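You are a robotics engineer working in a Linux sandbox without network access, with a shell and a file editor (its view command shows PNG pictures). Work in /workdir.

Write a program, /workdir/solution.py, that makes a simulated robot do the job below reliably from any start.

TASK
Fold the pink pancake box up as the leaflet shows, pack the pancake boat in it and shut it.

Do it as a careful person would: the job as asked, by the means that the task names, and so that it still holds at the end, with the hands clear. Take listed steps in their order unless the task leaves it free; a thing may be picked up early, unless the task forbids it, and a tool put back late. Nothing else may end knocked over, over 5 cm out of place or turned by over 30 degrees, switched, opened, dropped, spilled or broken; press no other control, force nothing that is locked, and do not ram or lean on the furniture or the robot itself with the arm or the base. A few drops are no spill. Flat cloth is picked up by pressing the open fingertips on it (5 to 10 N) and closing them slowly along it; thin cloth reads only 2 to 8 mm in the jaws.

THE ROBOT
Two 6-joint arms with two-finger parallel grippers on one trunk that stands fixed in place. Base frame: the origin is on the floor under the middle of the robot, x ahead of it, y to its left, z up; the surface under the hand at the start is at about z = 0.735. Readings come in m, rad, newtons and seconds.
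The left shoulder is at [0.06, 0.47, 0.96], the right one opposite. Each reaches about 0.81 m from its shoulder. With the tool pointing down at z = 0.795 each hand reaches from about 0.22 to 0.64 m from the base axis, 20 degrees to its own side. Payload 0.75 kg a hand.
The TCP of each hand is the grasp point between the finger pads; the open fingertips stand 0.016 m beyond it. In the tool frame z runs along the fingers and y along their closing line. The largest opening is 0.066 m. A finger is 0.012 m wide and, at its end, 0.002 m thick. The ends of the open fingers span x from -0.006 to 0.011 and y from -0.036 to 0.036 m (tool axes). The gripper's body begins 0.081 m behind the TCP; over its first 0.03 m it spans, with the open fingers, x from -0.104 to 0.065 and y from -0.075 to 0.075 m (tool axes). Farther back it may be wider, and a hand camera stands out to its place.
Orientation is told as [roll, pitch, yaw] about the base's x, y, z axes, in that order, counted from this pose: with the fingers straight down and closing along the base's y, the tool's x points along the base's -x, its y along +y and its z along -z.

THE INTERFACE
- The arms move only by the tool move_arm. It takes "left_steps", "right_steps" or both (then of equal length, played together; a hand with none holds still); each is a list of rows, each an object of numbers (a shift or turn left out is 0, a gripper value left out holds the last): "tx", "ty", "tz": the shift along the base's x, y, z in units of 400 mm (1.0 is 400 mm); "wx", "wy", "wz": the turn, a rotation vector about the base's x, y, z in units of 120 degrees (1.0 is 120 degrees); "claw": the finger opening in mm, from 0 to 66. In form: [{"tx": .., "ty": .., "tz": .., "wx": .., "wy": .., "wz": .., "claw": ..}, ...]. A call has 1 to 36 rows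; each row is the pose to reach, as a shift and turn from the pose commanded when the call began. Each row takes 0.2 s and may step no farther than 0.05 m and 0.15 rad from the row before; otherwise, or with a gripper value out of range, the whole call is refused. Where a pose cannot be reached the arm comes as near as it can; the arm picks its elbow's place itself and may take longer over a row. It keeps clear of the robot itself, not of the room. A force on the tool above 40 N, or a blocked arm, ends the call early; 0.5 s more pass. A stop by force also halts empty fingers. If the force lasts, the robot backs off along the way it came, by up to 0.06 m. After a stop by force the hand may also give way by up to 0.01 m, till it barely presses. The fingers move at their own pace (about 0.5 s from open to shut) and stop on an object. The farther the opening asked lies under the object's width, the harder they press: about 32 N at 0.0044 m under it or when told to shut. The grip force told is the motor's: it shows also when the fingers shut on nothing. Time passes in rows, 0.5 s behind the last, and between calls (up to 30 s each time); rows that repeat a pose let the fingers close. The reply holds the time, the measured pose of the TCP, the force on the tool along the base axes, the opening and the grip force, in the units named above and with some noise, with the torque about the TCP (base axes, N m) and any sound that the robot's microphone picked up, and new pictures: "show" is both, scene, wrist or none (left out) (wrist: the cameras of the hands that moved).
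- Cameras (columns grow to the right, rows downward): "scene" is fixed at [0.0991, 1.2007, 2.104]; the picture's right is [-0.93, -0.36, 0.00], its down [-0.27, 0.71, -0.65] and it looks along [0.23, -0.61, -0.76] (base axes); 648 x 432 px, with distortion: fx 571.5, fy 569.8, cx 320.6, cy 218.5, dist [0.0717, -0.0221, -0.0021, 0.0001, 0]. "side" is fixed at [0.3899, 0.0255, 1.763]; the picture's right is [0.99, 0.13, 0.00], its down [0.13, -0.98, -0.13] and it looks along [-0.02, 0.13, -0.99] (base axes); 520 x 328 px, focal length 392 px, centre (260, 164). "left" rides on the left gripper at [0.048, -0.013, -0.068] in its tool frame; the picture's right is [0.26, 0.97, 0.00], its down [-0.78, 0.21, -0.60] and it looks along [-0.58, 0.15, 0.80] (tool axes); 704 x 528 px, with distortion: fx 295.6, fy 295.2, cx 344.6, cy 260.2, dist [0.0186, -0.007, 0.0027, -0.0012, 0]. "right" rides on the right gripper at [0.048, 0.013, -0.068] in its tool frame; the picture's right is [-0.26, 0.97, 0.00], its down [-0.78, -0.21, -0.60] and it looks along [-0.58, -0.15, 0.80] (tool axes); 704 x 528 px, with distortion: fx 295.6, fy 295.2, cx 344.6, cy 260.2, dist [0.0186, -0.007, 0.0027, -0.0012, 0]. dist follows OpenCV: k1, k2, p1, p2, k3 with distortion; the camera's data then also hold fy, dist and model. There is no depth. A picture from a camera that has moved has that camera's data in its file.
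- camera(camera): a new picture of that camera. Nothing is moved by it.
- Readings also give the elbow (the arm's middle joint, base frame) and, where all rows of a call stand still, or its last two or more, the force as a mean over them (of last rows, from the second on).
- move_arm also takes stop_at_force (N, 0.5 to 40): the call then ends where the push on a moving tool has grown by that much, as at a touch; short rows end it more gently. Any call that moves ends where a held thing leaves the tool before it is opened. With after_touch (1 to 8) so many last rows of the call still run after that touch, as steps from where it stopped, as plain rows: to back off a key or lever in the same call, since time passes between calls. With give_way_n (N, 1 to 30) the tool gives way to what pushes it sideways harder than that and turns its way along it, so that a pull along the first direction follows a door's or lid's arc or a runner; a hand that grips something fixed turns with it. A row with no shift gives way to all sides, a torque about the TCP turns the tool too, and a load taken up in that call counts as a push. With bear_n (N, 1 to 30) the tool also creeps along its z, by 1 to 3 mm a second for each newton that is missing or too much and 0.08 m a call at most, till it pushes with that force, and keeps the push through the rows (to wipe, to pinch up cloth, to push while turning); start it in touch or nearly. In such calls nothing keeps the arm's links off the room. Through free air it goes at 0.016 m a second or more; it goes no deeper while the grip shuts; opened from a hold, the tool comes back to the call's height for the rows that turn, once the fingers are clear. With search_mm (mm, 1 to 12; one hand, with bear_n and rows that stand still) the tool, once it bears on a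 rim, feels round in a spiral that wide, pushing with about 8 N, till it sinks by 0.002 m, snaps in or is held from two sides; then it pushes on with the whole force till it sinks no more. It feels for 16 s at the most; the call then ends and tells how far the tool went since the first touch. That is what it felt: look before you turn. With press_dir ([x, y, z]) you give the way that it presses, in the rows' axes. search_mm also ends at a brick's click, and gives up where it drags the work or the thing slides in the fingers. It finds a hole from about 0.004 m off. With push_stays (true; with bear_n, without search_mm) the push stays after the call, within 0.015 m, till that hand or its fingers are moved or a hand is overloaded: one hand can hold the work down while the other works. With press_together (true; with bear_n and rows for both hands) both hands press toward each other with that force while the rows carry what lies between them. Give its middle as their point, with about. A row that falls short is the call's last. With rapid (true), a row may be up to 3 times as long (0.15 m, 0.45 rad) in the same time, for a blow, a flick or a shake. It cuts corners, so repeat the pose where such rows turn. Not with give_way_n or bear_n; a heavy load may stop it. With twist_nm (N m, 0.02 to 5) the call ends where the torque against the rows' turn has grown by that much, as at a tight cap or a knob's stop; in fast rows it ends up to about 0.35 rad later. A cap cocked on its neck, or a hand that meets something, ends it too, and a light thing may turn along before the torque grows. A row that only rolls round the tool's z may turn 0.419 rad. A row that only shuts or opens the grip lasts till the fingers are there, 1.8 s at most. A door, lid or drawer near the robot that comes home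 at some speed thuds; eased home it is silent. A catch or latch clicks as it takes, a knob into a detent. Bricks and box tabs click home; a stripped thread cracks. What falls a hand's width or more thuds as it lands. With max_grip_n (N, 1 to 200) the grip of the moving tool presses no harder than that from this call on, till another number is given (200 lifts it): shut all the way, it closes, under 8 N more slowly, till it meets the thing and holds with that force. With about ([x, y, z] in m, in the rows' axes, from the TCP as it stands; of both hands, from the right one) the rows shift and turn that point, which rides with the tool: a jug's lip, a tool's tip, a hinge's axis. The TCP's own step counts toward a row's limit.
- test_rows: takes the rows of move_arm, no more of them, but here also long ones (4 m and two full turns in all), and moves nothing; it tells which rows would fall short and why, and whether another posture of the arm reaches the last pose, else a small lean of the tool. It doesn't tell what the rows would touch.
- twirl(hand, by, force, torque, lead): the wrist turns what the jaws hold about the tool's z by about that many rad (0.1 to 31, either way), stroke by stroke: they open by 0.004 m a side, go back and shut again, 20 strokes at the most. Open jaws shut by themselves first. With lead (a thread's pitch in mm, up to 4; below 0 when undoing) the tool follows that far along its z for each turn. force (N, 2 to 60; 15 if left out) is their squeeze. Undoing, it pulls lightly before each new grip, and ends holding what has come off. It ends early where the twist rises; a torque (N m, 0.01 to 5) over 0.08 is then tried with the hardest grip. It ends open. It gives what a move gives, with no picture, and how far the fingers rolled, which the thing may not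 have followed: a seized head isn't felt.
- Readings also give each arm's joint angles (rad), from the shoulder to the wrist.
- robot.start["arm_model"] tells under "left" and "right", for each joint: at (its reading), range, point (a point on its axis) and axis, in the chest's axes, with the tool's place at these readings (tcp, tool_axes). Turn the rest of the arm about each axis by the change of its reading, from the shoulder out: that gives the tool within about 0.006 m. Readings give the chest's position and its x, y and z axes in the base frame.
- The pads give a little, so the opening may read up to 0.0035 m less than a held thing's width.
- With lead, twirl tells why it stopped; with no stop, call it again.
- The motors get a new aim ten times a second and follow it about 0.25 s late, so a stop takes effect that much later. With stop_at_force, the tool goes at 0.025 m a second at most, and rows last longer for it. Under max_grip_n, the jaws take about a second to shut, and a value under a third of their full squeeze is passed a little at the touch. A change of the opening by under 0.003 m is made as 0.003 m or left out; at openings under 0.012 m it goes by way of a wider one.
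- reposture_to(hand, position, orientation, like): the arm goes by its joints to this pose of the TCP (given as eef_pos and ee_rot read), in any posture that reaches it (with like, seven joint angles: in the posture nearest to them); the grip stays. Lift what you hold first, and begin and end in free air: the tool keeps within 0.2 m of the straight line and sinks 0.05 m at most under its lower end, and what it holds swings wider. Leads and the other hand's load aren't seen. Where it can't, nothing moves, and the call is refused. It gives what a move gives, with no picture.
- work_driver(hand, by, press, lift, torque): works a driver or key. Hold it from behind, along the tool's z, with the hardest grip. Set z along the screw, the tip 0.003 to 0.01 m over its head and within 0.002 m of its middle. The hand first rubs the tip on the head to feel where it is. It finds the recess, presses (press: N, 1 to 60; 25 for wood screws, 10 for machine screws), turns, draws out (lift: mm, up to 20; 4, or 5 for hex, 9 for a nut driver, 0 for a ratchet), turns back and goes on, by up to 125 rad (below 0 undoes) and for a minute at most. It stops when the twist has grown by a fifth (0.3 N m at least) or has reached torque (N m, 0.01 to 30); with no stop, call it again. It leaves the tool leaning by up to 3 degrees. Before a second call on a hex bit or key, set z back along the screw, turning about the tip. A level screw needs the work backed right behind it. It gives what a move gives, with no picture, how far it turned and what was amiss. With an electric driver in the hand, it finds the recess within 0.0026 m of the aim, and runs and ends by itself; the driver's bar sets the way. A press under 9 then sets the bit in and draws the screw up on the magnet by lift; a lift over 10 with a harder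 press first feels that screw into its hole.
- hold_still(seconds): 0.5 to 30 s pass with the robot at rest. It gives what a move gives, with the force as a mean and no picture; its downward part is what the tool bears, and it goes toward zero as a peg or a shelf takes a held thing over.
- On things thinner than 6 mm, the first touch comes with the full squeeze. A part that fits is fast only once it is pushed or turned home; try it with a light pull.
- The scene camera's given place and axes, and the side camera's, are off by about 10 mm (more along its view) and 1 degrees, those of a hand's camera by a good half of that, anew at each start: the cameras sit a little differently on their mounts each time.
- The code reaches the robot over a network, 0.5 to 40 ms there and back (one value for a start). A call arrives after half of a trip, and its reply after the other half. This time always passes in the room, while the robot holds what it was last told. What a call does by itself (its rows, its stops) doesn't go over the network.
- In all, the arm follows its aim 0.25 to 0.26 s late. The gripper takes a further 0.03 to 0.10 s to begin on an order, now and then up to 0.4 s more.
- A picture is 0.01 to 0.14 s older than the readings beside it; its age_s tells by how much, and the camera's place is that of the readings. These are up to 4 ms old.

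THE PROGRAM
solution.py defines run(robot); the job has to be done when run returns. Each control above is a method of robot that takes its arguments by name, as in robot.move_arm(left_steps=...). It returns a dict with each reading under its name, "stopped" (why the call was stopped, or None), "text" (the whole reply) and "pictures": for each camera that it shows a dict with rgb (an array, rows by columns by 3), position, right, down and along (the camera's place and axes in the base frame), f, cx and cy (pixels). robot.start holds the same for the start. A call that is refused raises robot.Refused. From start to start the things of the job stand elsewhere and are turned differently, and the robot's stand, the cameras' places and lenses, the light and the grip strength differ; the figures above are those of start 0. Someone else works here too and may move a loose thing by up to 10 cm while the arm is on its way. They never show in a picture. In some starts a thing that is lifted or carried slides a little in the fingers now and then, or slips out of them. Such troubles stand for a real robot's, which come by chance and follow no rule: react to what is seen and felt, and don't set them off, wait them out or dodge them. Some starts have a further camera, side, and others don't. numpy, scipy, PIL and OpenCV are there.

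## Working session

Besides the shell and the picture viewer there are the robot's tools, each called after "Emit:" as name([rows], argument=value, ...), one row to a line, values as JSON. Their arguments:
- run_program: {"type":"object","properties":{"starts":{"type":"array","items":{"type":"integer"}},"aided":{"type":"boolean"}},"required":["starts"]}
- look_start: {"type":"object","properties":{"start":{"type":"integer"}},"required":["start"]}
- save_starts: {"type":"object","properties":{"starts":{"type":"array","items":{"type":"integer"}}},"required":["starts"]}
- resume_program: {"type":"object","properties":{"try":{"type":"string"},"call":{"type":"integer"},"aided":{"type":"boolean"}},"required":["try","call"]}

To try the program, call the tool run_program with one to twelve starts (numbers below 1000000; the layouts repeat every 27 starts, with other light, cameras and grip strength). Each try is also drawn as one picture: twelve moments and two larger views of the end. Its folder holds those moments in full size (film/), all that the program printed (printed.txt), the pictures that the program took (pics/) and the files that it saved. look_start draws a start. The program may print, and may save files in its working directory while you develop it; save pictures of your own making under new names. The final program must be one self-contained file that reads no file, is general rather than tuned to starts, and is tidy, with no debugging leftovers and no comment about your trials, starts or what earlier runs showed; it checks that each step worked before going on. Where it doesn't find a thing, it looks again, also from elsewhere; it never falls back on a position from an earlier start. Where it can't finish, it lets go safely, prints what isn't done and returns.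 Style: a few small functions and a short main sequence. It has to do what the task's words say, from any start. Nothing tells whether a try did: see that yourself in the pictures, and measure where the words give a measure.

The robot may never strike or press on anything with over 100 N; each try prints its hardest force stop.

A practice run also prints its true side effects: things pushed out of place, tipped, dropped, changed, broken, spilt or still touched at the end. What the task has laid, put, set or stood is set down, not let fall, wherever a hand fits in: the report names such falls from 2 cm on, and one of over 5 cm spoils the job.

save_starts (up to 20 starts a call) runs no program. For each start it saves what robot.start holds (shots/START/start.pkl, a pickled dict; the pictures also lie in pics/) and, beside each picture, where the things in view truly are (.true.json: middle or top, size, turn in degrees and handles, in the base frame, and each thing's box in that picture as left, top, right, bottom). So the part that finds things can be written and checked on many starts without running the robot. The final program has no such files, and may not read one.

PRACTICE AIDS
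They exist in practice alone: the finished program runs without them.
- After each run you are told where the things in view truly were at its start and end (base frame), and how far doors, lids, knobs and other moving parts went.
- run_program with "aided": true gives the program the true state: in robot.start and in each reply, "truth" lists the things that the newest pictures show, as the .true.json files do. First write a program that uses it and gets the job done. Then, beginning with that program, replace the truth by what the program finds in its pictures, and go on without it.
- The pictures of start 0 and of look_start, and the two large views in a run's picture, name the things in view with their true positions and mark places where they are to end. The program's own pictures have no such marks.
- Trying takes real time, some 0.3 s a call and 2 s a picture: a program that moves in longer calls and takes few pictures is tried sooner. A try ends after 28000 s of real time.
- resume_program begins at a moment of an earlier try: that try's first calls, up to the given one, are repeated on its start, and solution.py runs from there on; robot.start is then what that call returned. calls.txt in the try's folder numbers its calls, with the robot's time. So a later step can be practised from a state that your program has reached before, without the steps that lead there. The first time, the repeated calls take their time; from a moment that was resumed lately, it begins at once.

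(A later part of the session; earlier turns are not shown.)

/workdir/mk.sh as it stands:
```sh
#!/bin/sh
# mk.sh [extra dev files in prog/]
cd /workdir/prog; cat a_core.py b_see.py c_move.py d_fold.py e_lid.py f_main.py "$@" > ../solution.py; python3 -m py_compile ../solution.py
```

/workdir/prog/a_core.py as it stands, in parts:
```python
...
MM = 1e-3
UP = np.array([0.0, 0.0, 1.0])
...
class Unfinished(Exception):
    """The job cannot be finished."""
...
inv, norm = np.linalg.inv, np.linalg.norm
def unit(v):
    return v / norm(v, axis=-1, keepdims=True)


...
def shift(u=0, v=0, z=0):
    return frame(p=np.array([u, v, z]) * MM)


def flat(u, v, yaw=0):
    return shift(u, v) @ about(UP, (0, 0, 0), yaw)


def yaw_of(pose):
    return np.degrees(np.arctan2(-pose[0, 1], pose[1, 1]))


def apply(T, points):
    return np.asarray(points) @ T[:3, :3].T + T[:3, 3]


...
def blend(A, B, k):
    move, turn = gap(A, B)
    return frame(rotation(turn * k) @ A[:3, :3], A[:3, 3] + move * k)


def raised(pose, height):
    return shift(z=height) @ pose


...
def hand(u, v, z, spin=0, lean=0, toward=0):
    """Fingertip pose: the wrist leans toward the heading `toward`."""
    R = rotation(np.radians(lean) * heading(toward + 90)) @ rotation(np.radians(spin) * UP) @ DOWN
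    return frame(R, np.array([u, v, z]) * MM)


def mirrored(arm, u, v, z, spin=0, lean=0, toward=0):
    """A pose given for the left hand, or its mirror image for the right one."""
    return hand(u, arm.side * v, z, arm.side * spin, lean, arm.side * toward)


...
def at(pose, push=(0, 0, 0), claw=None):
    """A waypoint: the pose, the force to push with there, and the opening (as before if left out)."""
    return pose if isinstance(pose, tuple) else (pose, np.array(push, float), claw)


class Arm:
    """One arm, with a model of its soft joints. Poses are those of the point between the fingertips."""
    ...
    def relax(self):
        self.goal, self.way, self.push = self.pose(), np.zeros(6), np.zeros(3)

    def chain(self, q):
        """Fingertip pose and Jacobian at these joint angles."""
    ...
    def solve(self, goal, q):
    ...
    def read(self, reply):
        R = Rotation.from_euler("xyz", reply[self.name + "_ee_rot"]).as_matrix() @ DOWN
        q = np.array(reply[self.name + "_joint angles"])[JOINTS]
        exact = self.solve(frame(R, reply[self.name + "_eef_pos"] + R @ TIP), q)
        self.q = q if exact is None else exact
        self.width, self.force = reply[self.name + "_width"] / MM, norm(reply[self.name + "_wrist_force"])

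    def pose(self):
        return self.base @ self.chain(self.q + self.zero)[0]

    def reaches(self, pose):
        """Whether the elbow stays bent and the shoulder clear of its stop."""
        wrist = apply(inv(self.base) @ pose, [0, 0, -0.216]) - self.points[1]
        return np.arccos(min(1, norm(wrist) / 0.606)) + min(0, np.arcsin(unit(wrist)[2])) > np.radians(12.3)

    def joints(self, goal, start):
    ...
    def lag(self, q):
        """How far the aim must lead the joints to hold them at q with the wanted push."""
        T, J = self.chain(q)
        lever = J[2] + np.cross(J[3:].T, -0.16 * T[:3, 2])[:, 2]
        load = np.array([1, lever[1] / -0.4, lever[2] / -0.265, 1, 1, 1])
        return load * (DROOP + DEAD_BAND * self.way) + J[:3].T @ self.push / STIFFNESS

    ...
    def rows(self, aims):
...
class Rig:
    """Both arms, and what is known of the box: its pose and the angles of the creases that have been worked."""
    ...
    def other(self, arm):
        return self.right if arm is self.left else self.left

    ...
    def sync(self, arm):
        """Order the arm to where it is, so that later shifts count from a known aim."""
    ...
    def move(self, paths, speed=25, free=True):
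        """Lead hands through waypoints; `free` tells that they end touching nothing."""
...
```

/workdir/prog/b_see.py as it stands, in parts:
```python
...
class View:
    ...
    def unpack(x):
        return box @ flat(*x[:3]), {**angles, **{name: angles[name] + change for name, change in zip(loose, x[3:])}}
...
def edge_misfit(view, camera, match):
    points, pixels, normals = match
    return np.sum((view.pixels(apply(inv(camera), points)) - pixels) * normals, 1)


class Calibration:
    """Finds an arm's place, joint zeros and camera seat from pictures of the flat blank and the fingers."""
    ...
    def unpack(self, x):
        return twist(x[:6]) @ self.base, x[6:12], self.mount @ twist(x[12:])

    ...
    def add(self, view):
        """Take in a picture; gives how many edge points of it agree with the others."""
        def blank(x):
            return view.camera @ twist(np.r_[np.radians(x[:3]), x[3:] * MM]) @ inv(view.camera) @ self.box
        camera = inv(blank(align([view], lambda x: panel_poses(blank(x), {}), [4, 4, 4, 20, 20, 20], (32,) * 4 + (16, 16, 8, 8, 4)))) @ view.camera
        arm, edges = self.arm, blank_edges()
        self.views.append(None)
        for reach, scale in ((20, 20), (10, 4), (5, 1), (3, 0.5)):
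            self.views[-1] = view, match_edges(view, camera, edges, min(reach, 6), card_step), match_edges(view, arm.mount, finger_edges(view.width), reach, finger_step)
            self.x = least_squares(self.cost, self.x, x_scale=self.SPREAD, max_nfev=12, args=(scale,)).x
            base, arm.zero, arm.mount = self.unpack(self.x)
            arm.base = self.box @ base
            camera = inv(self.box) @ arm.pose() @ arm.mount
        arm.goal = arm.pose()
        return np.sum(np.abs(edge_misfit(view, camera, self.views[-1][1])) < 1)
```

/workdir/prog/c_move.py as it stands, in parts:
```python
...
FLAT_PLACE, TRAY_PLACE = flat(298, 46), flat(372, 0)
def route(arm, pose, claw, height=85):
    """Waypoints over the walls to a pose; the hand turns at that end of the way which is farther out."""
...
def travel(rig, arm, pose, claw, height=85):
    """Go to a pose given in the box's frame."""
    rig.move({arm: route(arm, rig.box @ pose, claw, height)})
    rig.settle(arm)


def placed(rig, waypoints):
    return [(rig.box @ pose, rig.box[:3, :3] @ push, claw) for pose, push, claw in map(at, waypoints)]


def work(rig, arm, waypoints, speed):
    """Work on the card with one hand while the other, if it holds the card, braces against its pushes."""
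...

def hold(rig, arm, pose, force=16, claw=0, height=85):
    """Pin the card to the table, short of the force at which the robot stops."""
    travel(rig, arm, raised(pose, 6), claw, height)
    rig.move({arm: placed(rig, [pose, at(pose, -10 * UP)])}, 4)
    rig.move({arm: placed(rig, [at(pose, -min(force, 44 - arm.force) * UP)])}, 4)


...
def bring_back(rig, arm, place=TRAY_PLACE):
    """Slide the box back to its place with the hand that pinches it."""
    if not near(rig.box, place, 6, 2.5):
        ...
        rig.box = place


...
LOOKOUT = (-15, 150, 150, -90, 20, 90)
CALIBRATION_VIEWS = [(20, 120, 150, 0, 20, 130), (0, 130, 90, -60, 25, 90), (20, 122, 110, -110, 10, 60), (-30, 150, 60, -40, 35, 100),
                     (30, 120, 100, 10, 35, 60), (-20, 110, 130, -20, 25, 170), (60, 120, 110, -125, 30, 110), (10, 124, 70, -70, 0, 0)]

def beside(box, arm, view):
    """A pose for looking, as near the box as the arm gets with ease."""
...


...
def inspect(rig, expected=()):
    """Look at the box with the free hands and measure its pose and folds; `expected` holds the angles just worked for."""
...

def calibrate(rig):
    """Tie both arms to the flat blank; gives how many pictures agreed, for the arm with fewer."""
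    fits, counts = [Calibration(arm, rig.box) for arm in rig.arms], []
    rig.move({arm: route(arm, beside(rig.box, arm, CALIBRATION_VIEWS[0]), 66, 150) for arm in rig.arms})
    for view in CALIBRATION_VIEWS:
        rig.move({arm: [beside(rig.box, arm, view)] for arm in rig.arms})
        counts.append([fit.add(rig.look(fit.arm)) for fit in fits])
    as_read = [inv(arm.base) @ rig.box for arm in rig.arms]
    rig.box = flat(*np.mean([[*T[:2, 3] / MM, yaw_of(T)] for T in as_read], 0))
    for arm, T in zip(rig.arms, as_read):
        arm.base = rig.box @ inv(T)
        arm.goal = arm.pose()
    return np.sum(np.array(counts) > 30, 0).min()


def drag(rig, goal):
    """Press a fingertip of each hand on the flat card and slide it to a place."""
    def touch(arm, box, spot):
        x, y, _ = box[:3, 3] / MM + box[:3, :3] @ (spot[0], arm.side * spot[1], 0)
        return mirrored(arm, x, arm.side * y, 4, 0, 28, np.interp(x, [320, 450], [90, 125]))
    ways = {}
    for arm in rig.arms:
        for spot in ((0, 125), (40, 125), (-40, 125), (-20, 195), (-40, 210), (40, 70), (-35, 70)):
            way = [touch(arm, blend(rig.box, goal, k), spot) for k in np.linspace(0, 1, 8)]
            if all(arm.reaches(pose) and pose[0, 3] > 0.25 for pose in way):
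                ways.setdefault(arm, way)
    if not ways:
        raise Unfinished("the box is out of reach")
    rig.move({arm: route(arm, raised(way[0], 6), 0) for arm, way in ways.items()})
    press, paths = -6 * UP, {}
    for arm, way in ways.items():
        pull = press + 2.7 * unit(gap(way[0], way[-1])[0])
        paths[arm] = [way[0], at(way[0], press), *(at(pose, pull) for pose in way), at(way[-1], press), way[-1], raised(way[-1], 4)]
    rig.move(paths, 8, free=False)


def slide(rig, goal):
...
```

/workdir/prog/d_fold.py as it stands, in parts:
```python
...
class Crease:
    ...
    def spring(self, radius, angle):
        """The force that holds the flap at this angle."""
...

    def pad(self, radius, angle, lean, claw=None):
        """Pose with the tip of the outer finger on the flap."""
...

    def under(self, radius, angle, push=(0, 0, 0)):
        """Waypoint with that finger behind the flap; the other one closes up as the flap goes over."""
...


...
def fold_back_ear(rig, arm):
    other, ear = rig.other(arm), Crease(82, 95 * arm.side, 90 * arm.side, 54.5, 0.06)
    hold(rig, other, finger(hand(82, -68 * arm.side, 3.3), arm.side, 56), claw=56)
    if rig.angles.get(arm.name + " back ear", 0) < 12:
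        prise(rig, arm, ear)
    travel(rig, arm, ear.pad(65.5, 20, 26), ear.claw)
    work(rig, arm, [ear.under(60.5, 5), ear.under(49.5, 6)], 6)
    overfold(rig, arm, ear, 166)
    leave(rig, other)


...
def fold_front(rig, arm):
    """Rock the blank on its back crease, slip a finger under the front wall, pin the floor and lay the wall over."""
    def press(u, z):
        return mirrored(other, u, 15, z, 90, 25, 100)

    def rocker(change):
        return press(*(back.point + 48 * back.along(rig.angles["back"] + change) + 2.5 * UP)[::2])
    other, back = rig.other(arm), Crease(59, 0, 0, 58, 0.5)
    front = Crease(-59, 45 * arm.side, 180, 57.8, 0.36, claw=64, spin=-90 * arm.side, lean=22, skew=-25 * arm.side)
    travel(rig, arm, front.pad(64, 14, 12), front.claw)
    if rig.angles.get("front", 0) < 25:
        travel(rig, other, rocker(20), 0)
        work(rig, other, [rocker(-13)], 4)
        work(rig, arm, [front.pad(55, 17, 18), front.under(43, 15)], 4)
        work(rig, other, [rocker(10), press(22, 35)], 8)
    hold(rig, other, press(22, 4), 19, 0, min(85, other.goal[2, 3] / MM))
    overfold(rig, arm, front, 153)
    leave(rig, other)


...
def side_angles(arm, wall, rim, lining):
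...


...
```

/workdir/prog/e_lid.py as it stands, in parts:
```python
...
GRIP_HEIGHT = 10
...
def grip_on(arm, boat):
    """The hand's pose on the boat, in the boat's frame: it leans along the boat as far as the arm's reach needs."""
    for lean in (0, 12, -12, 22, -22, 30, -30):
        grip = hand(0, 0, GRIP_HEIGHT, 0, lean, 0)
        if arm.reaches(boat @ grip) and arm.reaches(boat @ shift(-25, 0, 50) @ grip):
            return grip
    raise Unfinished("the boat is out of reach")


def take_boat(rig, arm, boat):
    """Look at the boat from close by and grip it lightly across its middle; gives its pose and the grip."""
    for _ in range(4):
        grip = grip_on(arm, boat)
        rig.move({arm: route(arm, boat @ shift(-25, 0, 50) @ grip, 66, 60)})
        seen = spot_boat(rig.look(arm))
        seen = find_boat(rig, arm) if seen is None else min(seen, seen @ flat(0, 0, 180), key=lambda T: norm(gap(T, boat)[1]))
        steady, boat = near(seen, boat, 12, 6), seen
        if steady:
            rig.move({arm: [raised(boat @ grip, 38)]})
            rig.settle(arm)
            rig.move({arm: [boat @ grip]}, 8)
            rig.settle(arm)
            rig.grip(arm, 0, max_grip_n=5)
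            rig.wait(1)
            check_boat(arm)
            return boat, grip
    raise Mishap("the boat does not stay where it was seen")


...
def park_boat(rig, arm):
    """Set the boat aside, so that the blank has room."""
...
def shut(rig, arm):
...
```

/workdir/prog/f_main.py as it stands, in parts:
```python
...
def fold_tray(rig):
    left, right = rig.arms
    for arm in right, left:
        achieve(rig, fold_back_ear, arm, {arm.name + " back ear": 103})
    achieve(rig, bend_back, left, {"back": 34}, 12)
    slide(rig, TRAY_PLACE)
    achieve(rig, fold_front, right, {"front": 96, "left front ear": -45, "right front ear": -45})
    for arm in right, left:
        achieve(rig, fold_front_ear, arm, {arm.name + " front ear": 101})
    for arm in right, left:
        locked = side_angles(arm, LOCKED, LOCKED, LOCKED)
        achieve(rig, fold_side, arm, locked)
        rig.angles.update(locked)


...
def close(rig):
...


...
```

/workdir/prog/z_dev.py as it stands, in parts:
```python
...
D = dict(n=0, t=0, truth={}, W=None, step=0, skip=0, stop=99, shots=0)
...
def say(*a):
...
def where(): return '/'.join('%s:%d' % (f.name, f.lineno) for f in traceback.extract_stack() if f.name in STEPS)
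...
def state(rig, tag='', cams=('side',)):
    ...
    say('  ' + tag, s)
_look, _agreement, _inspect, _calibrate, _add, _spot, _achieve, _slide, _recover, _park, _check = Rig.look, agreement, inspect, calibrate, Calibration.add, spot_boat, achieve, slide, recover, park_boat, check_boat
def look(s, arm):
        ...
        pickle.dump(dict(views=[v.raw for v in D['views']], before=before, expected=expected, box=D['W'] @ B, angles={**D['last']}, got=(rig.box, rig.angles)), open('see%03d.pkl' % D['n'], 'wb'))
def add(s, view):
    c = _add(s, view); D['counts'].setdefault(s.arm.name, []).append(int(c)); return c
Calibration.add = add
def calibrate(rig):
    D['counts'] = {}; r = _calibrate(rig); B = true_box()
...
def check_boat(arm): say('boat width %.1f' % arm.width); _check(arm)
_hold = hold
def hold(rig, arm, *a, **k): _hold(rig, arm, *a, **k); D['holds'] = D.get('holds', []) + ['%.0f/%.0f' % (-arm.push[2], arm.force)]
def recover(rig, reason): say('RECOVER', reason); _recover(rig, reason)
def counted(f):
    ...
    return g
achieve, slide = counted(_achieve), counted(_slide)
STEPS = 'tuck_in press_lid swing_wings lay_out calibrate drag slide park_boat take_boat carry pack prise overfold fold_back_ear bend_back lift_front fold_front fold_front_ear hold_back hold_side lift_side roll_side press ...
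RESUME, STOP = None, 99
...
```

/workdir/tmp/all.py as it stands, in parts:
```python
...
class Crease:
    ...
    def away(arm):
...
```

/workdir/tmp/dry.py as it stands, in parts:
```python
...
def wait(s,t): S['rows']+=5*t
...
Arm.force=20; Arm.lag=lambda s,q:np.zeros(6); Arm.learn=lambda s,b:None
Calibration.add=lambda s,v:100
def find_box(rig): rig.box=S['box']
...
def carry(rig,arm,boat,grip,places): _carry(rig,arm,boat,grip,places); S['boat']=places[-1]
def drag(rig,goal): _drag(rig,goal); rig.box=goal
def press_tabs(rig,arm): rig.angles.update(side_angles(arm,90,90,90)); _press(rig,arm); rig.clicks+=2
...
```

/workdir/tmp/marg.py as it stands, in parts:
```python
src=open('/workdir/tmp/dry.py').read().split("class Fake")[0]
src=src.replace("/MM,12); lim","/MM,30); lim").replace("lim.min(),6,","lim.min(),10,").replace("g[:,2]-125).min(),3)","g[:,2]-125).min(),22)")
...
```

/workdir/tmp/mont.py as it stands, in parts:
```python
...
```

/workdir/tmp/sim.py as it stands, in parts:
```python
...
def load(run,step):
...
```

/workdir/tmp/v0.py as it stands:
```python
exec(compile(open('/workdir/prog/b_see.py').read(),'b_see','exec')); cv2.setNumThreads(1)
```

Emit:
resume_program(try="069_start38", call=158, aided=true)

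```text
start 38: the program ran to its end; ended at 400 s after 28 calls; force stops 0; side effects: pancake box is still touched; picture: runs/070_start38/film.png
truly, at the start (base frame, m): pink pancake box middle [0.384, 0.145, 0.736], turned -82.0 degrees; pancake boat middle [0.534, -0.209, 0.753], turned 98.0 degrees; pink pancake box inside top [0.388, 0.145, 0.738], turned -82.0 degrees; pink pancake box right inner wall middle [0.41, -0.045, 0.736], turned to 0.0 degrees (shut 90.0, open 0.0); pink pancake box right wall top middle [0.405, -0.014, 0.736], turned to 0.0 degrees (shut 90.0, open 0.0); pink pancake box right front ear middle [0.314, 0.013, 0.736], turned to -0.0 degrees (shut 90.0, open 0.0); pink pancake box right outer wall middle [0.401, 0.018, 0.736], turned to -0.0 degrees (shut 90.0, open 0.0); pink pancake box front wall middle [0.297, 0.133, 0.736], turned to 0.0 degrees (shut 90.0, open 0.0); pink pancake box left front ear middle [0.282, 0.253, 0.736], turned to -0.0 degrees (shut 90.0, open 0.0); pink pancake box left outer wall middle [0.367, 0.271, 0.736], turned to -0.0 degrees (shut 90.0, open 0.0); pink pancake box left wall top middle [0.363, 0.303, 0.736], turned to 0.0 degrees (shut 90.0, open 0.0); pink pancake box right back ear middle [0.486, 0.036, 0.736], turned to 0.0 degrees (shut 90.0, open 0.0); pink pancake box back wall middle [0.472, 0.156, 0.736], turned to -0.0 degrees (shut 90.0, open 0.0); pink pancake box left inner wall middle [0.359, 0.335, 0.736], turned to 0.0 degrees (shut 90.0, open 0.0); pink pancake box left back ear middle [0.454, 0.276, 0.736], turned to 0.0 degrees (shut 90.0, open 0.0); pink pancake box lid middle [0.557, 0.168, 0.736], turned to -0.0 degrees (shut 90.0, open 0.0)
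truly, at the end (base frame, m): pink pancake box middle [0.376, -0.011, 0.738], turned -90.0 degrees; pancake boat middle [0.475, -0.268, 0.753], turned 89.0 degrees; pink pancake box inside top [0.38, -0.011, 0.739], turned -90.0 degrees; pink pancake box front wall middle [0.289, -0.012, 0.745], turned to 10.0 degrees (shut 90.0, open 0.0); pink pancake box back wall middle [0.461, -0.011, 0.75], turned to 28.7 degrees (shut 90.0, open 0.0); pink pancake box left back ear middle [0.447, 0.085, 0.772], turned to 89.3 degrees (shut 90.0, open 0.0); pink pancake box right front ear middle [0.291, -0.133, 0.744], turned to 0.0 degrees (shut 90.0, open 0.0); pink pancake box left outer wall middle [0.375, 0.116, 0.738], turned to 0.8 degrees (shut 90.0, open 0.0); pink pancake box right back ear middle [0.449, -0.1, 0.772], turned to 102.6 degrees (shut 90.0, open 0.0); pink pancake box right outer wall middle [0.377, -0.139, 0.738], turned to 0.4 degrees (shut 90.0, open 0.0); pink pancake box left wall top middle [0.375, 0.149, 0.739], turned to 0.1 degrees (shut 90.0, open 0.0); pink pancake box left front ear middle [0.289, 0.109, 0.744], turned to 0.0 degrees (shut 90.0, open 0.0); pink pancake box lid middle [0.538, -0.01, 0.789], turned to -0.9 degrees (shut 90.0, open 0.0); pink pancake box right wall top middle [0.377, -0.171, 0.738], turned to 0.1 degrees (shut 90.0, open 0.0); pink pancake box left inner wall middle [0.375, 0.18, 0.739], turned to -0.0 degrees (shut 90.0, open 0.0); pink pancake box left lid wing middle [0.538, 0.098, 0.789], turned to 0.0 degrees (shut 90.0, open 0.0)
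truly, parts that move: pink pancake box right inner wall turns from 90 (shut) to 0 (open) degrees: 0 at the start, 0 to 0 on the way, -0 at the end; pink pancake box right wall top turns from 90 (shut) to 0 (open) degrees: 0 at the start, 0 to 0.1 on the way, 0.1 at the end; pink pancake box right front ear turns from 90 (shut) to 0 (open) degrees: -0 at the start, -0 to -0 on the way, 0 at the end; pink pancake box right outer wall turns from 90 (shut) to 0 (open) degrees: -0 at the start, -0 to 0.5 on the way, 0.4 at the end; pink pancake box front wall turns from 90 (shut) to 0 (open) degrees: 0 at the start, 0 to 10 on the way, 10 at the end; pink pancake box left front ear turns from 90 (shut) to 0 (open) degrees: -0 at the start, -0 to -0 on the way, 0 at the end; pink pancake box left outer wall turns from 90 (shut) to 0 (open) degrees: -0 at the start, -0 to 1.1 on the way, 0.8 at the end; pink pancake box left wall top turns from 90 (shut) to 0 (open) degrees: 0 at the start, 0 to 0.1 on the way, 0.1 at the end
```

```bash
cd /workdir; cat runs/070_start38/log.txt | cut -c1-220; ls runs/070_start38/pics/*.png | tail -12; cat lp.sh
```

```text
#158 0s STEP 5 fold_front
#167 386s over trim[-1 -1 -2 -1 3 3] moved 1,-0,0.3 t0 b=33 LbE=89 RbE=103 |l [88 16 40] e[-1 1 -1] F[-6 6 2] w0.0 |r [-89 -44 22] e[1 1 -1] F[-2 -2 1] w65.5
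#171 388s rock trim[-1 0 0 -1 3 2] moved 3,-0,-0.3 t12 b=26 |l [104 16 19] e[0 1 0] F[-8 6 3] w0.0 |r [-89 -44 22] e[1 1 -1] F[-1 -3 2] w65.9
#173 390s under trim[-1 0 0 -1 3 2] moved 3,-1,-0.3 t12 |l [106 16 19] e[1 1 0] F[-7 6 2] w0.0 |r [-72 -46 21] e[-2 0 -3] F[2 5 -3] w65.5
#175 394s up trim[0 0 0 0 0 1] moved 3,-1,-0.3 t10 |l [23 15 33] e[1 0 -2] F[6 -8 -4] w0.0 |r [-73 -46 21] e[-2 0 -2] F[2 5 -3] w65.5
#182 398s above trim[0 5 1 1 2 -2] moved 4,-2,1.4 t6 f=3 |l [22 16 11] e[0 1 1] F[-5 7 7] w0.0 |r [-75 -45 22] e[-4 1 -2] F[0 3 -4] w65.9
#184 399s touch trim[0 4 1 1 2 -1] moved 7,-5,0.8 t4 f=8 |l [24 13 9] e[2 -2 5] F[-6 9 14] w0.0 |r [-73 -46 22] e[-2 0 -2] F[2 3 -5] w65.9
#186 400s p5 trim[0 4 1 1 2 -1] moved 7,-5,0.8 t1 f=10 b=29 |l [25 12 7] e[3 -3 3] F[4 -4 13] w0.0 |r [-75 -45 22] e[-4 1 -2] F[-1 2 -4] w65.9
#186 400s STOP
runs/070_start38/pics/195_right.png
runs/070_start38/pics/204_right.png
runs/070_start38/pics/207_right.png
runs/070_start38/pics/208_left.png
runs/070_start38/pics/209_scene.png
runs/070_start38/pics/211_right.png
runs/070_start38/pics/213_right.png
runs/070_start38/pics/218_right.png
runs/070_start38/pics/219_left.png
runs/070_start38/pics/220_scene.png
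runs/070_start38/pics/222_right.png
runs/070_start38/pics/224_right.png
#!/bin/bash
# lp.sh n cols scale : montage of last n pictures of the newest run
cd /workdir/runs; d=$(ls -dt */ | head -1); python3 ../tmp/mont.py ../tmp/a.png ${2:-2} ${3:-0.8} $(ls $d/pics/*.png | tail -${1:-4})
```

```bash
cd /workdir; python3 - <<'E'
exec(open('/dev/stdin').read()) if 0 else None
open('tmp/sub.py','w').write('''def sub(p,*pairs):
    s=open(p).read()
    for a,b in pairs:
        assert s.count(a)==1,(p,a,s.count(a)); s=s.replace(a,b)
    open(p,'w').write(s)
''')
exec(open('tmp/sub.py').read())
sub('prog/c_move.py',
('''def hold(rig, arm, pose, force=16, claw=0, height=85):
    """Pin the card to the table, short of the force at which the robot stops."""
    travel(rig, arm, raised(pose, 6), claw, height)
    rig.move({arm: placed(rig, [pose, at(pose, -10 * UP)])}, 4)
    rig.move({arm: placed(rig, [at(pose, -min(force, 44 - arm.force) * UP)])}, 4)
''','''def bear_down(rig, arm, force):
    """Press harder, but stay well short of the reading at which the robot stops."""
    while arm.push[2] > 1 - force and arm.force < 25:
        rig.move({arm: [at(arm.goal, arm.push - 3 * UP)]})


def hold(rig, arm, pose, claw=0):
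    """Pin the card to the table."""
    travel(rig, arm, raised(pose, 6), claw)
    rig.move({arm: placed(rig, [pose, at(pose, -13 * UP)])}, 4)
    bear_down(rig, arm, 16)
'''))
sub('prog/d_fold.py',
('''        work(rig, other, [rocker(10), press(22, 35)], 8)
    hold(rig, other, press(22, 4), 19, 0, min(85, other.goal[2, 3] / MM))
''','''        work(rig, other, [rocker(10), press(22, 35)], 8)
    travel(rig, other, press(22, 18), 0, min(85, other.goal[2, 3] / MM))
    work(rig, other, [press(22, 12), at(press(22, 4), (-1, 0, -10))], 2)
    bear_down(rig, other, 19)
'''))
sub('prog/z_dev.py',('''_hold = hold
def hold(rig, arm, *a, **k): _hold(rig, arm, *a, **k);''','''_hold = bear_down
def bear_down(rig, arm, *a, **k): _hold(rig, arm, *a, **k);'''))
E
cat > prog/x.py <<'E'
RESUME, STOP = ('069_start38', 5), 5
def st(rig, tag, cams=('right',)): state(rig, tag, cams)
_bd = bear_down
def bear_down(rig, arm, f): st(rig, 'p10'); _bd(rig, arm, f); st(rig, 'held%.0f' % arm.push[2])
def overfold(rig, arm, crease, top):
    def bend(angle):
        depth, ahead = np.interp(angle, [30, 90], [18, 11]), np.interp(angle, [30, 80], [32, 0])
        return crease.under(crease.length - depth, angle, crease.spring(crease.length - 11, angle + ahead))
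    for part in ((20,), (32, 44), (56, 68), (80, 92), (104, 116, 128)):
        work(rig, arm, [bend(a) for a in part], 6); st(rig, 'a%d' % part[-1])
    work(rig, arm, [bend(a) for a in np.linspace(132, top, 6)], 2); st(rig, 'top')
    rig.wait(8)
    work(rig, arm, [crease.under(crease.length - 11, a) for a in range(top - 15, 60, -15)] + [crease.under(crease.length + 20, 65)], 10)
E
./mk.sh z_dev.py x.py
```

```text
(no output)
```

Emit:
resume_program(try="069_start38", call=158, aided=true)

```text
start 38: the program ran to its end; ended at 433 s after 34 calls; force stops 0; side effects: none; picture: runs/071_start38/film.png
truly, at the start (base frame, m): pink pancake box middle [0.384, 0.145, 0.736], turned -82.0 degrees; pancake boat middle [0.534, -0.209, 0.753], turned 98.0 degrees; pink pancake box inside top [0.388, 0.145, 0.738], turned -82.0 degrees; pink pancake box right inner wall middle [0.41, -0.045, 0.736], turned to 0.0 degrees (shut 90.0, open 0.0); pink pancake box right wall top middle [0.405, -0.014, 0.736], turned to 0.0 degrees (shut 90.0, open 0.0); pink pancake box right front ear middle [0.314, 0.013, 0.736], turned to -0.0 degrees (shut 90.0, open 0.0); pink pancake box right outer wall middle [0.401, 0.018, 0.736], turned to -0.0 degrees (shut 90.0, open 0.0); pink pancake box front wall middle [0.297, 0.133, 0.736], turned to 0.0 degrees (shut 90.0, open 0.0); pink pancake box left front ear middle [0.282, 0.253, 0.736], turned to -0.0 degrees (shut 90.0, open 0.0); pink pancake box left outer wall middle [0.367, 0.271, 0.736], turned to -0.0 degrees (shut 90.0, open 0.0); pink pancake box left wall top middle [0.363, 0.303, 0.736], turned to 0.0 degrees (shut 90.0, open 0.0); pink pancake box right back ear middle [0.486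, 0.036, 0.736], turned to 0.0 degrees (shut 90.0, open 0.0); pink pancake box back wall middle [0.472, 0.156, 0.736], turned to -0.0 degrees (shut 90.0, open 0.0); pink pancake box left inner wall middle [0.359, 0.335, 0.736], turned to 0.0 degrees (shut 90.0, open 0.0); pink pancake box left back ear middle [0.454, 0.276, 0.736], turned to 0.0 degrees (shut 90.0, open 0.0); pink pancake box lid middle [0.557, 0.168, 0.736], turned to -0.0 degrees (shut 90.0, open 0.0)
truly, at the end (base frame, m): pink pancake box middle [0.378, -0.01, 0.736], turned -87.0 degrees; pancake boat middle [0.475, -0.268, 0.753], turned 89.0 degrees; pink pancake box inside top [0.382, -0.009, 0.738], turned -87.0 degrees; pink pancake box right front ear middle [0.309, -0.128, 0.765], turned to -39.4 degrees (shut 90.0, open 0.0); pink pancake box left front ear middle [0.299, 0.102, 0.765], turned to -39.4 degrees (shut 90.0, open 0.0); pink pancake box left wall top middle [0.371, 0.15, 0.737], turned to 0.1 degrees (shut 90.0, open 0.0); pink pancake box left inner wall middle [0.37, 0.182, 0.737], turned to -0.0 degrees (shut 90.0, open 0.0); pink pancake box left outer wall middle [0.372, 0.118, 0.737], turned to 0.4 degrees (shut 90.0, open 0.0); pink pancake box right wall top middle [0.385, -0.169, 0.737], turned to 0.1 degrees (shut 90.0, open 0.0); pink pancake box right outer wall middle [0.383, -0.137, 0.737], turned to 0.2 degrees (shut 90.0, open 0.0); pink pancake box left back ear middle [0.444, 0.089, 0.773], turned to 89.3 degrees (shut 90.0, open 0.0); pink pancake box right inner wall middle [0.386, -0.201, 0.737], turned to -0.0 degrees (shut 90.0, open 0.0); pink pancake box right back ear middle [0.452, -0.096, 0.772], turned to 102.6 degrees (shut 90.0, open 0.0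); pink pancake box front wall middle [0.321, -0.012, 0.765], turned to 94.0 degrees (shut 90.0, open 0.0); pink pancake box left lid wing middle [0.534, 0.106, 0.793], turned to 0.0 degrees (shut 90.0, open 0.0); pink pancake box right lid wing middle [0.544, -0.111, 0.792], turned to -1.3 degrees (shut 90.0, open 0.0)
truly, parts that move: pink pancake box right inner wall turns from 90 (shut) to 0 (open) degrees: 0 at the start, 0 to 0 on the way, -0 at the end; pink pancake box right wall top turns from 90 (shut) to 0 (open) degrees: 0 at the start, 0 to 0.1 on the way, 0.1 at the end; pink pancake box right front ear turns from 90 (shut) to 0 (open) degrees: -0 at the start, -71.1 to -0 on the way, -39.4 at the end; pink pancake box right outer wall turns from 90 (shut) to 0 (open) degrees: -0 at the start, -0 to 0.7 on the way, 0.2 at the end; pink pancake box front wall turns from 90 (shut) to 0 (open) degrees: 0 at the start, 0 to 158.7 on the way, 94 at the end; pink pancake box left front ear turns from 90 (shut) to 0 (open) degrees: -0 at the start, -71.1 to -0 on the way, -39.4 at the end; pink pancake box left outer wall turns from 90 (shut) to 0 (open) degrees: -0 at the start, -0 to 0.9 on the way, 0.4 at the end; pink pancake box left wall top turns from 90 (shut) to 0 (open) degrees: 0 at the start, 0 to 0.1 on the way, 0.1 at the end
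```

```bash
cd /workdir; cat runs/071_start38/log.txt | cut -c1-220
```

```text
#158 0s STEP 5 fold_front
#172 398s p10 moved 3,-2,0.3 t2 f=15 b=28 LbE=89 RbE=103 |l [21 14 7] e[-1 -1 3] F[-7 10 22] w0.0 |r [-75 -46 22] e[-4 0 -2] F[0 3 -5] w65.9
#173 398s held-10 moved 3,-2,0.3 t2 |l [21 14 7] e[-1 -1 3] F[-7 10 22] w0.0 |r [-75 -46 22] e[-4 0 -2] F[0 3 -5] w65.9
#175 399s a20 moved 5,-2,0.8 t0 f=22 |l [22 13 6] e[0 -2 2] F[-1 5 18] w0.0 |r [-72 -46 23] e[-5 0 -4] F[-6 -1 -7] w65.9
#177 400s a44 moved 6,-3,1.4 t0 f=38 |l [23 13 6] e[1 -2 2] F[1 3 16] w0.0 |r [-62 -49 38] e[-2 -2 -4] F[-4 5 -6] w65.9
#179 401s a68 moved 7,-4,2.0 t0 f=60 |l [24 13 6] e[2 -2 2] F[2 4 17] w0.0 |r [-48 -49 52] e[1 -3 -3] F[-1 6 -5] w59.7
#181 403s a92 moved 8,-4,2.0 t0 f=81 |l [24 12 6] e[2 -3 2] F[5 0 18] w0.0 |r [-37 -49 56] e[0 -3 -2] F[-6 -3 4] w46.0
#183 404s a128 moved 8,-4,2.6 t0 f=128 |l [24 12 6] e[2 -3 2] F[4 2 14] w0.0 |r [-13 -53 43] e[7 -7 -1] F[-2 1 6] w25.4
#185 407s top moved 9,-4,2.6 t0 f=152 RfE=-45 LfE=-45 |l [25 13 6] e[3 -2 2] F[2 1 18] w0.0 |r [-2 -53 29] e[5 -7 0] F[-10 -11 20] w25.0
#192 432s see[achieve] 0.99 box 379,-3,3.2 err -0.1,0.5,0.2 f=94(94) LfE=-41(-39) RfE=-41(-39)
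#192 432s STOP
```

```bash
cd /workdir; cat > tmp/t.py <<'E'
import glob,json
exec(open('/workdir/tmp/sim.py').read())
class Fake: start=pickle.load(open('/workdir/shots/10/start.pkl','rb'))
rig=Rig(Fake); arm=rig.right
def f(pose):
    w=apply(inv(arm.base)@pose,[0,0,-0.216])-arm.points[1]
    return np.degrees(np.arccos(min(1,norm(w)/0.606))+min(0,np.arcsin(unit(w)[2])))
def margin(pose):
    q=arm.q
    for k in np.linspace(0,1,12):
        q=arm.solve(inv(arm.base)@blend(arm.pose(),pose,k),q)
        if q is None: return None
    return np.degrees(np.minimum(q-arm.limits[:,0],arm.limits[:,1]-q)).round(1)
for lean in (-25,-28,-30,-33,-36,-40):
    p=flat(581,-36,6.2)@hand(0,0,10,0,lean,0); print(lean,round(f(p),1),margin(p), round(f(flat(581,-36,6.2)@shift(-25,0,50)@hand(0,0,10,0,lean,0)),1))
for s in range(27):
    T={x['name']:x for g in glob.glob(f'/workdir/shots/{s}/pics/*.true.json') for x in json.load(open(g))['things']}
    o=T['pancake boat']; b=flat(*np.array(o['centre'][:2])/MM,o['yaw']%180)
    print(s,np.int32(np.array(o['centre'][:2])/MM),o['yaw']%180,[(l,round(f(b@hand(0,0,10,0,l,0)))) for l in (0,12,-12,22,-22,30,-30,36,-36,42,-42) if f(b@hand(0,0,10,0,l,0))>16][:1],end='; ')
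E
python3 tmp/t.py
```

```text
-25 2.3 None 14.9
-28 7.7 [130.   -2.5  26.4 154.8  67.7 128.7] 17.6
-30 9.7 [129.6  -0.1  31.9 152.1  71.8 125.9] 19.1
-33 11.9 [129.    2.3  38.  147.6  76.7 121.4] 21.2
-36 13.5 [128.4   4.   42.8 142.6  80.8 116.3] 23.0
-40 14.9 [127.6   5.6  47.9 134.8  85.1 108.6] 25.0
0 [503 -78] 100.0 [(-12, 20)]; 1 [ 552 -194] 110.0 [(0, 21)]; 2 [ 555 -137] 1.0 [(-12, 22)]; 3 [ 505 -126] 19.0 [(0, 22)]; 4 [ 490 -141] 7.0 [(0, 27)]; 5 [ 505 -105] 103.0 [(0, 18)]; 6 [ 488 -161] 76.0 [(0, 29)]; 7 [ 481 -282] 79.0 [(0, 41)]; 8 [ 487 -269] 120.0 [(0, 39)]; 9 [ 505 -176] 170.0 [(0, 28)]; 10 [ 484 -240] 55.0 [(0, 37)]; 11 [ 534 -209] 98.0 [(0, 27)]; 12 [ 497 -224] 96.0 [(0, 34)]; 13 [494 -76] 2.0 [(-12, 24)]; 14 [ 471 -275] 104.0 [(0, 41)]; 15 [ 474 -196] 88.0 [(0, 35)]; 16 [ 492 -247] 1.0 [(0, 37)]; 17 [ 507 -256] 41.0 [(0, 35)]; 18 [ 511 -114] 68.0 [(0, 19)]; 19 [ 500 -112] 26.0 [(0, 21)]; 20 [ 514 -147] 16.0 [(0, 23)]; 21 [573 -39] 7.0 [(-42, 17)]; 22 [ 501 -169] 24.0 [(0, 28)]; 23 [ 513 -234] 148.0 [(0, 33)]; 24 [ 491 -210] 121.0 [(0, 34)]; 25 [ 461 -304] 102.0 [(0, 44)]; 26 [513 -67] 5.0 [(-12, 19)]; 
```

```bash
cd /workdir; python3 - <<'E'
exec(open('tmp/sub.py').read())
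sub('prog/a_core.py',
('''    def reaches(self, pose):
        """Whether the elbow stays bent and the shoulder clear of its stop."""
''','''    def room(self, pose):
        """About how many degrees the shoulder stays clear of its stop."""
'''),
('''        return np.arccos(min(1, norm(wrist) / 0.606)) + min(0, np.arcsin(unit(wrist)[2])) > np.radians(12.3)
''','''        return np.degrees(np.arccos(min(1, norm(wrist) / 0.606)) + min(0, np.arcsin(unit(wrist)[2]))) - 9.6
'''))
sub('prog/c_move.py',('arm.reaches(pose) and','arm.room(pose) > 3 and'))
sub('prog/e_lid.py',
('''    for lean in (0, 12, -12, 22, -22, 30, -30):
        grip = hand(0, 0, GRIP_HEIGHT, 0, lean, 0)
        if arm.reaches(boat @ grip) and arm.reaches(boat @ shift(-25, 0, 50) @ grip):
            return grip
    raise Unfinished("the boat is out of reach")
''','''    grips = [hand(0, 0, GRIP_HEIGHT, 0, lean, 0) for lean in (0, 12, -12, 22, -22, 30, -30, 38, -38)]
    return max(grips, key=lambda grip: min(6, arm.room(boat @ grip)))
'''),
('''        grip = grip_on(arm, boat)
        rig.move({arm: route(arm, boat @ shift(-25, 0, 50) @ grip, 66, 60)})
''','''        above = boat @ shift(-25, 0, 50)
        rig.move({arm: route(arm, above @ grip_on(arm, above), 66, 60)})
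'''),
('''        if steady:
''','''        if steady:
            grip = grip_on(arm, boat)
'''))
import glob,json,re,numpy as np
for d in sorted(glob.glob('runs/06[479]_start*')):
    s=int(d.split('start')[1]); T={x['name']:x for g in glob.glob(f'shots/{s%27}/pics/*.true.json') for x in json.load(open(g))['things']}
    L=open(d+'/log.txt').read(); c=re.search(r'cal .*true (\S+)',L); b=re.findall(r'boat (-?\d+),(-?\d+),\S+ err',L)
    B=np.array(T['pink pancake box']['centre'][:2])*1000; O=np.array(T['pancake boat']['centre'][:2])*1000
    print(d[5:], 'box',np.int32(np.array(eval(c[1])[:2])-B),'boat',[list(map(int,np.array(x,float)-O)) for x in b[:3]],end=' | ')
E
```

```text
064_start27 box [0 0] boat [[2, 1], [3, 1], [-25, -182]] | 064_start28 box [0 0] boat [[-8, -5], [-8, -9], [-75, -65]] | 064_start29 box [0 0] boat [[2, 9], [1, 9], [-77, -119]] | 064_start30 box [0 0] boat [[0, -1], [-1, -1], [-27, -129]] | 064_start31 box [0 0] boat [[-47, -10], [-47, -10], [-47, -10]] | 064_start33 box [0 0] boat [[-14, -4], [-13, -4], [-11, -98]] | 064_start46 box [0 0] boat [[6, -2], [5, -2], [-22, -147]] | 064_start53 box [0 0] boat [[-13, 1], [0, -87], [-1, -86]] | 067_start27 box [0 0] boat [[1, 2], [1, 1], [-25, -181]] | 067_start28 box [0 0] boat [[-9, -7], [-6, -8], [-75, -65]] | 067_start30 box [0 0] boat [[0, 0], [-1, -1], [-27, -129]] | 067_start31 box [0 0] boat [[-5, -2], [-4, -2], [-15, -116]] | 067_start33 box [0 0] boat [[-13, -2], [-11, -3], [-11, -98]] | 067_start34 box [0 0] boat [[1, -5], [2, -7], [-3, 23]] | 067_start41 box [0 0] boat [[-14, -4], [-13, -5], [5, 17]] | 067_start53 box [0 0] boat [[-11, 2], [-12, 4], [-34, -190]] | 069_start32 box [0 0] boat [[-5, 2], [-4, 2], [-28, -155]] | 069_start35 box [0 1] boat [[-2, -1], [0, -3], [-12, 12]] | 069_start38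 box [0 0] boat [[2, 9], [4, 8], [-55, -50]] | 069_start42 box [0 0] boat [[-3, 1], [-1, -1], [3, -61]] | 069_start44 box [0 0] boat [[-15, -6], [-16, -7], [-29, -3]] | 069_start45 box [0 0] boat [[5, 0], [7, -1], [-32, -140]] | 069_start47 box [0 0] boat [[-2, -2], [-2, -1], [-34, -110]] | 069_start48 box [0 0] boat [[5, 1], [7, 3], [4, 1]] | 
```

```bash
cd /workdir; python3 - <<'E'
exec(open('tmp/sub.py').read())
sub('prog/b_see.py',
('''        """Take in a picture; gives how many edge points of it agree with the others."""
''',''),
('''        arm.goal = arm.pose()
        return np.sum(np.abs(edge_misfit(view, camera, self.views[-1][1])) < 1)
''','''        arm.goal = arm.pose()

    def support(self):
        """For each picture, how many of the blank's edge points lie within a pixel of the fit."""
        base, zero, mount = self.unpack(self.x)
        return np.array([np.sum(np.abs(edge_misfit(view, base @ self.arm.chain(view.q + zero)[0] @ mount, card)) < 1) for view, card, _ in self.views])
'''))
s=open('prog/c_move.py').read(); a=s.index('def calibrate(rig):'); b=s.index('def drag(rig')
s=s[:a]+'''def survey(rig):
    """Tie both arms to the flat blank; gives how many pictures agree, for the arm with fewer."""
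    fits = [Calibration(arm, rig.box) for arm in rig.arms]
    rig.move({arm: route(arm, beside(rig.box, arm, SURVEY[0]), 66, 150) for arm in rig.arms})
    for view in SURVEY:
        rig.move({arm: [beside(rig.box, arm, view)] for arm in rig.arms})
        for fit in fits:
            fit.add(rig.look(fit.arm))
    as_read = [inv(arm.base) @ rig.box for arm in rig.arms]
    rig.box = flat(*np.mean([[*T[:2, 3] / MM, yaw_of(T)] for T in as_read], 0))
    for arm, T in zip(rig.arms, as_read):
        arm.base = rig.box @ inv(T)
        arm.goal = arm.pose()
    return min(np.sum(fit.support() > 25) for fit in fits)


def calibrate(rig, needed):
    """Survey the blank until enough pictures agree; a survey with fewer is thrown away."""
    models = [(arm.base, arm.zero, arm.mount) for arm in rig.arms]
    for _ in range(3):
        if survey(rig) >= needed:
            return
        for arm, model in zip(rig.arms, models):
            arm.base, arm.zero, arm.mount = model
            arm.goal = arm.pose()
        find_box(rig)
    raise Unfinished("the pictures of the blank do not agree")


'''+s[b:]
s=s.replace('''CALIBRATION_VIEWS = [(20, 120, 150, 0, 20, 130), (0, 130, 90, -60, 25, 90), (20, 122, 110, -110, 10, 60), (-30, 150, 60, -40, 35, 100),
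                     (30,''','''SURVEY = [(20, 120, 150, 0, 20, 130), (0, 130, 90, -60, 25, 90), (20, 122, 110, -110, 10, 60), (-30, 150, 60, -40, 35, 100),
          (30,''')
open('prog/c_move.py','w').write(s)
sub('prog/f_main.py',
('''    calibrate(rig)
    park_boat(rig, rig.right)
    for _ in range(3):
        inspect(rig)
        slide(rig, FLAT_PLACE)
        if calibrate(rig) == len(CALIBRATION_VIEWS):
            return inspect(rig)
    raise Unfinished("the pictures of the blank do not agree")
''','''    calibrate(rig, 5)
    park_boat(rig, rig.right)
    inspect(rig)
    slide(rig, FLAT_PLACE)
    calibrate(rig, 7)
    inspect(rig)
'''),
('''    slide(rig, TRAY_PLACE)
''',''))
sub('prog/d_fold.py',
('''54.5, 0.06)
    hold(rig, other, finger''','''54.5, 0.06)
    slide(rig, FLAT_PLACE)
    hold(rig, other, finger'''),
('''    travel(rig, arm, front.pad(64, 14, 12), front.claw)
''','''    slide(rig, TRAY_PLACE)
    travel(rig, arm, front.pad(64, 14, 12), front.claw)
'''))
sub('prog/z_dev.py',
('inspect, calibrate, Calibration.add,','inspect, survey, Calibration.support,'),
('''def add(s, view):
    c = _add(s, view); D['counts'].setdefault(s.arm.name, []).append(int(c)); return c
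Calibration.add = add
def calibrate(rig):''','''def add(s):
    c = _add(s); D['counts'][s.arm.name] = c.tolist(); return c
Calibration.support = add
def survey(rig):'''),
('achieve, slide = counted(_achieve), counted(_slide)','achieve = counted(_achieve)'),
("lay_out calibrate drag","lay_out calibrate survey bear_down drag"))
sub('tmp/dry.py',('Calibration.add=lambda s,v:100','Calibration.add=lambda s,v:100; Calibration.support=lambda s:np.full(8,100)'))
E
: > prog/x.py; BOX=-30 HANDS=0 python3 tmp/dry.py 10 21 0 | tr ';' '\n' | grep -v q5; ./mk.sh z_dev.py
```

```text
The boat is packed and the box is shut.
 shut/lower_lid l stand 2 
The boat is packed and the box is shut.
 slide/drag r limit 4 q2
 shut/lower_lid l stand 2 
The boat is packed and the box is shut.
 shut/lower_lid l stand 2 
```

```bash
cd /workdir; cat > prog/x.py <<'E'
def run(robot):
    global measure, agreement, spot_boat, drag, TRAY_PLACE, FLAT_PLACE, inspect, achieve, press_tabs, hold_back, check_boat
    rig = Rig(robot)
    for arm in rig.arms: rig.sync(arm); arm.relax()
    rig.move({arm: route(arm, mirrored(arm, 330, 400, 250, -40, 10, 90), 66, 250) for arm in rig.arms})
    home = {arm: arm.aim for arm in rig.arms}; S = {}; bad = {}
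    def play(self, aims, **o):
        w = '/'.join(x.split(':')[0] for x in where().split('/')[-2:])
        for arm, a in aims.items():
            a = a[::-1][::max(1, -(-len(a) // 18))][::-1]
            if (arm.chain(a[-1][0])[0][0, 3] < 0.45 and len(a) > 0 and not np.allclose(a[-1][0], arm.aim)):
                arm.aim = home[arm]
                pre = [(home[arm] + (a[0][0] - home[arm]) * k, 66) for k in (0.3, 0.6, 0.8)]
                t = robot.test_rows(**{arm.name + '_steps': arm.rows(pre + a)})['text']
                m = re.search(r'fall short: row ([\d, ]+)\(row \d+: ([^;]*); short by (\S+) m and (\S+)', t)
                if m and max(map(int, m[1].split(','))) > 3: bad[w + ' ' + arm.name[0]] = '%d/%d %s %s' % (len(m[1].split(',')), len(a), m[2][-10:], m[3])
            arm.aim = a[-1][0]; arm.q = arm.aim - arm.lag(arm.aim) - arm.trim; c = a[-1][1]
            arm.width = c if c > 0 else (48.5 if 'boat' in w or 'carry' in w else 1.8); arm.force = 10
    Rig.play = play; Rig.look = lambda s, a: None; Rig.wait = lambda s, t: None; Arm.learn = lambda s, b: None
    measure = lambda views, box, angles, expected: (box, {**angles, **expected}); agreement = lambda *a: 1
    inspect, achieve, check_boat = _inspect, _achieve, _check
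    def drag(rig, goal): rig.box = goal
    P, H = press_tabs, hold_back
    def press_tabs(rig, arm): rig.angles.update(side_angles(arm, 90, 90, 90)); P(rig, arm); rig.clicks += 2
    for x in (364, 356, 346):
        TRAY_PLACE = flat(x, 0); FLAT_PLACE = flat(x - 74, 46); bring_back.__defaults__ = (TRAY_PLACE,)
        rig.box, rig.angles = FLAT_PLACE, {}; bad.clear()
        try: fold_tray(rig); close(rig)
        except Exception as e: say('FAIL', e)
        say(x, '; '.join(k + ' ' + v for k, v in bad.items()))
E
./mk.sh z_dev.py x.py
```

```text
(no output)
```

Emit:
run_program(starts=[0], aided=true)

```text
start 0: the program ran to its end; ended at 26 s after 609 calls; force stops 0; side effects: none; picture: runs/072_start0/film.png
truly, at the start (base frame, m): pink pancake box middle [0.329, 0.236, 0.736], turned -98.0 degrees; pancake boat middle [0.503, -0.078, 0.753], turned -80.0 degrees; pink pancake box inside top [0.333, 0.235, 0.738], turned -98.0 degrees; pink pancake box left wall top middle [0.352, 0.394, 0.736], turned to 0.0 degrees (shut 90.0, open 0.0); pink pancake box left inner wall middle [0.356, 0.426, 0.736], turned to 0.0 degrees (shut 90.0, open 0.0); pink pancake box left outer wall middle [0.347, 0.362, 0.736], turned to -0.0 degrees (shut 90.0, open 0.0); pink pancake box left front ear middle [0.26, 0.368, 0.736], turned to -0.0 degrees (shut 90.0, open 0.0); pink pancake box left back ear middle [0.432, 0.344, 0.736], turned to 0.0 degrees (shut 90.0, open 0.0); pink pancake box right inner wall middle [0.302, 0.046, 0.736], turned to 0.0 degrees (shut 90.0, open 0.0); pink pancake box front wall middle [0.242, 0.248, 0.736], turned to 0.0 degrees (shut 90.0, open 0.0); pink pancake box left lid wing middle [0.518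, 0.319, 0.736], turned to 0.0 degrees (shut 90.0, open 0.0); pink pancake box back wall middle [0.417, 0.224, 0.736], turned to -0.0 degrees (shut 90.0, open 0.0); pink pancake box right wall top middle [0.307, 0.078, 0.736], turned to 0.0 degrees (shut 90.0, open 0.0); pink pancake box right outer wall middle [0.311, 0.11, 0.736], turned to -0.0 degrees (shut 90.0, open 0.0); pink pancake box right front ear middle [0.227, 0.128, 0.736], turned to -0.0 degrees (shut 90.0, open 0.0); pink pancake box right back ear middle [0.398, 0.104, 0.736], turned to 0.0 degrees (shut 90.0, open 0.0)
truly, at the end (base frame, m): pink pancake box middle [0.329, 0.236, 0.736], turned -98.0 degrees; pancake boat middle [0.503, -0.078, 0.753], turned -80.0 degrees; pink pancake box inside top [0.333, 0.235, 0.738], turned -98.0 degrees; pink pancake box left wall top middle [0.352, 0.394, 0.736], turned to 0.0 degrees (shut 90.0, open 0.0); pink pancake box left inner wall middle [0.356, 0.426, 0.736], turned to 0.0 degrees (shut 90.0, open 0.0); pink pancake box left outer wall middle [0.347, 0.362, 0.736], turned to -0.0 degrees (shut 90.0, open 0.0); pink pancake box left front ear middle [0.26, 0.368, 0.736], turned to -0.0 degrees (shut 90.0, open 0.0); wooden crank knob middle [0.46, -0.39, 0.753], turned -90.0 degrees; beater jar middle [0.485, -0.495, 0.791], turned -90.0 degrees; pink pancake box left back ear middle [0.432, 0.344, 0.736], turned to 0.0 degrees (shut 90.0, open 0.0); pink pancake box front wall middle [0.242, 0.248, 0.736], turned to 0.0 degrees (shut 90.0, open 0.0); beater whisk middle [0.585, -0.379, 0.819], turned -90.0 degrees; pink pancake box back wall middle [0.417, 0.224, 0.736], turned to -0.0 degrees (shut 90.0, open 0.0); pink pancake box left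 lid wing middle [0.518, 0.319, 0.736], turned to 0.0 degrees (shut 90.0, open 0.0); beater whisk middle [0.585, -0.311, 0.819], turned -90.0 degrees; whisk rack middle [0.585, -0.345, 0.8], turned -90.0 degrees
truly, parts that move: pink pancake box left wall top turns from 90 (shut) to 0 (open) degrees: 0 at the start, 0 to 0 on the way, 0 at the end; pink pancake box left inner wall turns from 90 (shut) to 0 (open) degrees: 0 at the start, 0 to 0 on the way, 0 at the end; pink pancake box left outer wall turns from 90 (shut) to 0 (open) degrees: -0 at the start, -0 to -0 on the way, -0 at the end; pink pancake box left front ear turns from 90 (shut) to 0 (open) degrees: -0 at the start, -0 to -0 on the way, -0 at the end; pink pancake box left back ear turns from 90 (shut) to 0 (open) degrees: 0 at the start, 0 to 0 on the way, 0 at the end; pink pancake box right inner wall turns from 90 (shut) to 0 (open) degrees: 0 at the start, 0 to 0 on the way, 0 at the end; pink pancake box front wall turns from 90 (shut) to 0 (open) degrees: 0 at the start, 0 to 0 on the way, 0 at the end; pink pancake box left lid wing turns from 90 (shut) to 0 (open) degrees: 0 at the start, 0 to 0 on the way, 0 at the end
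```

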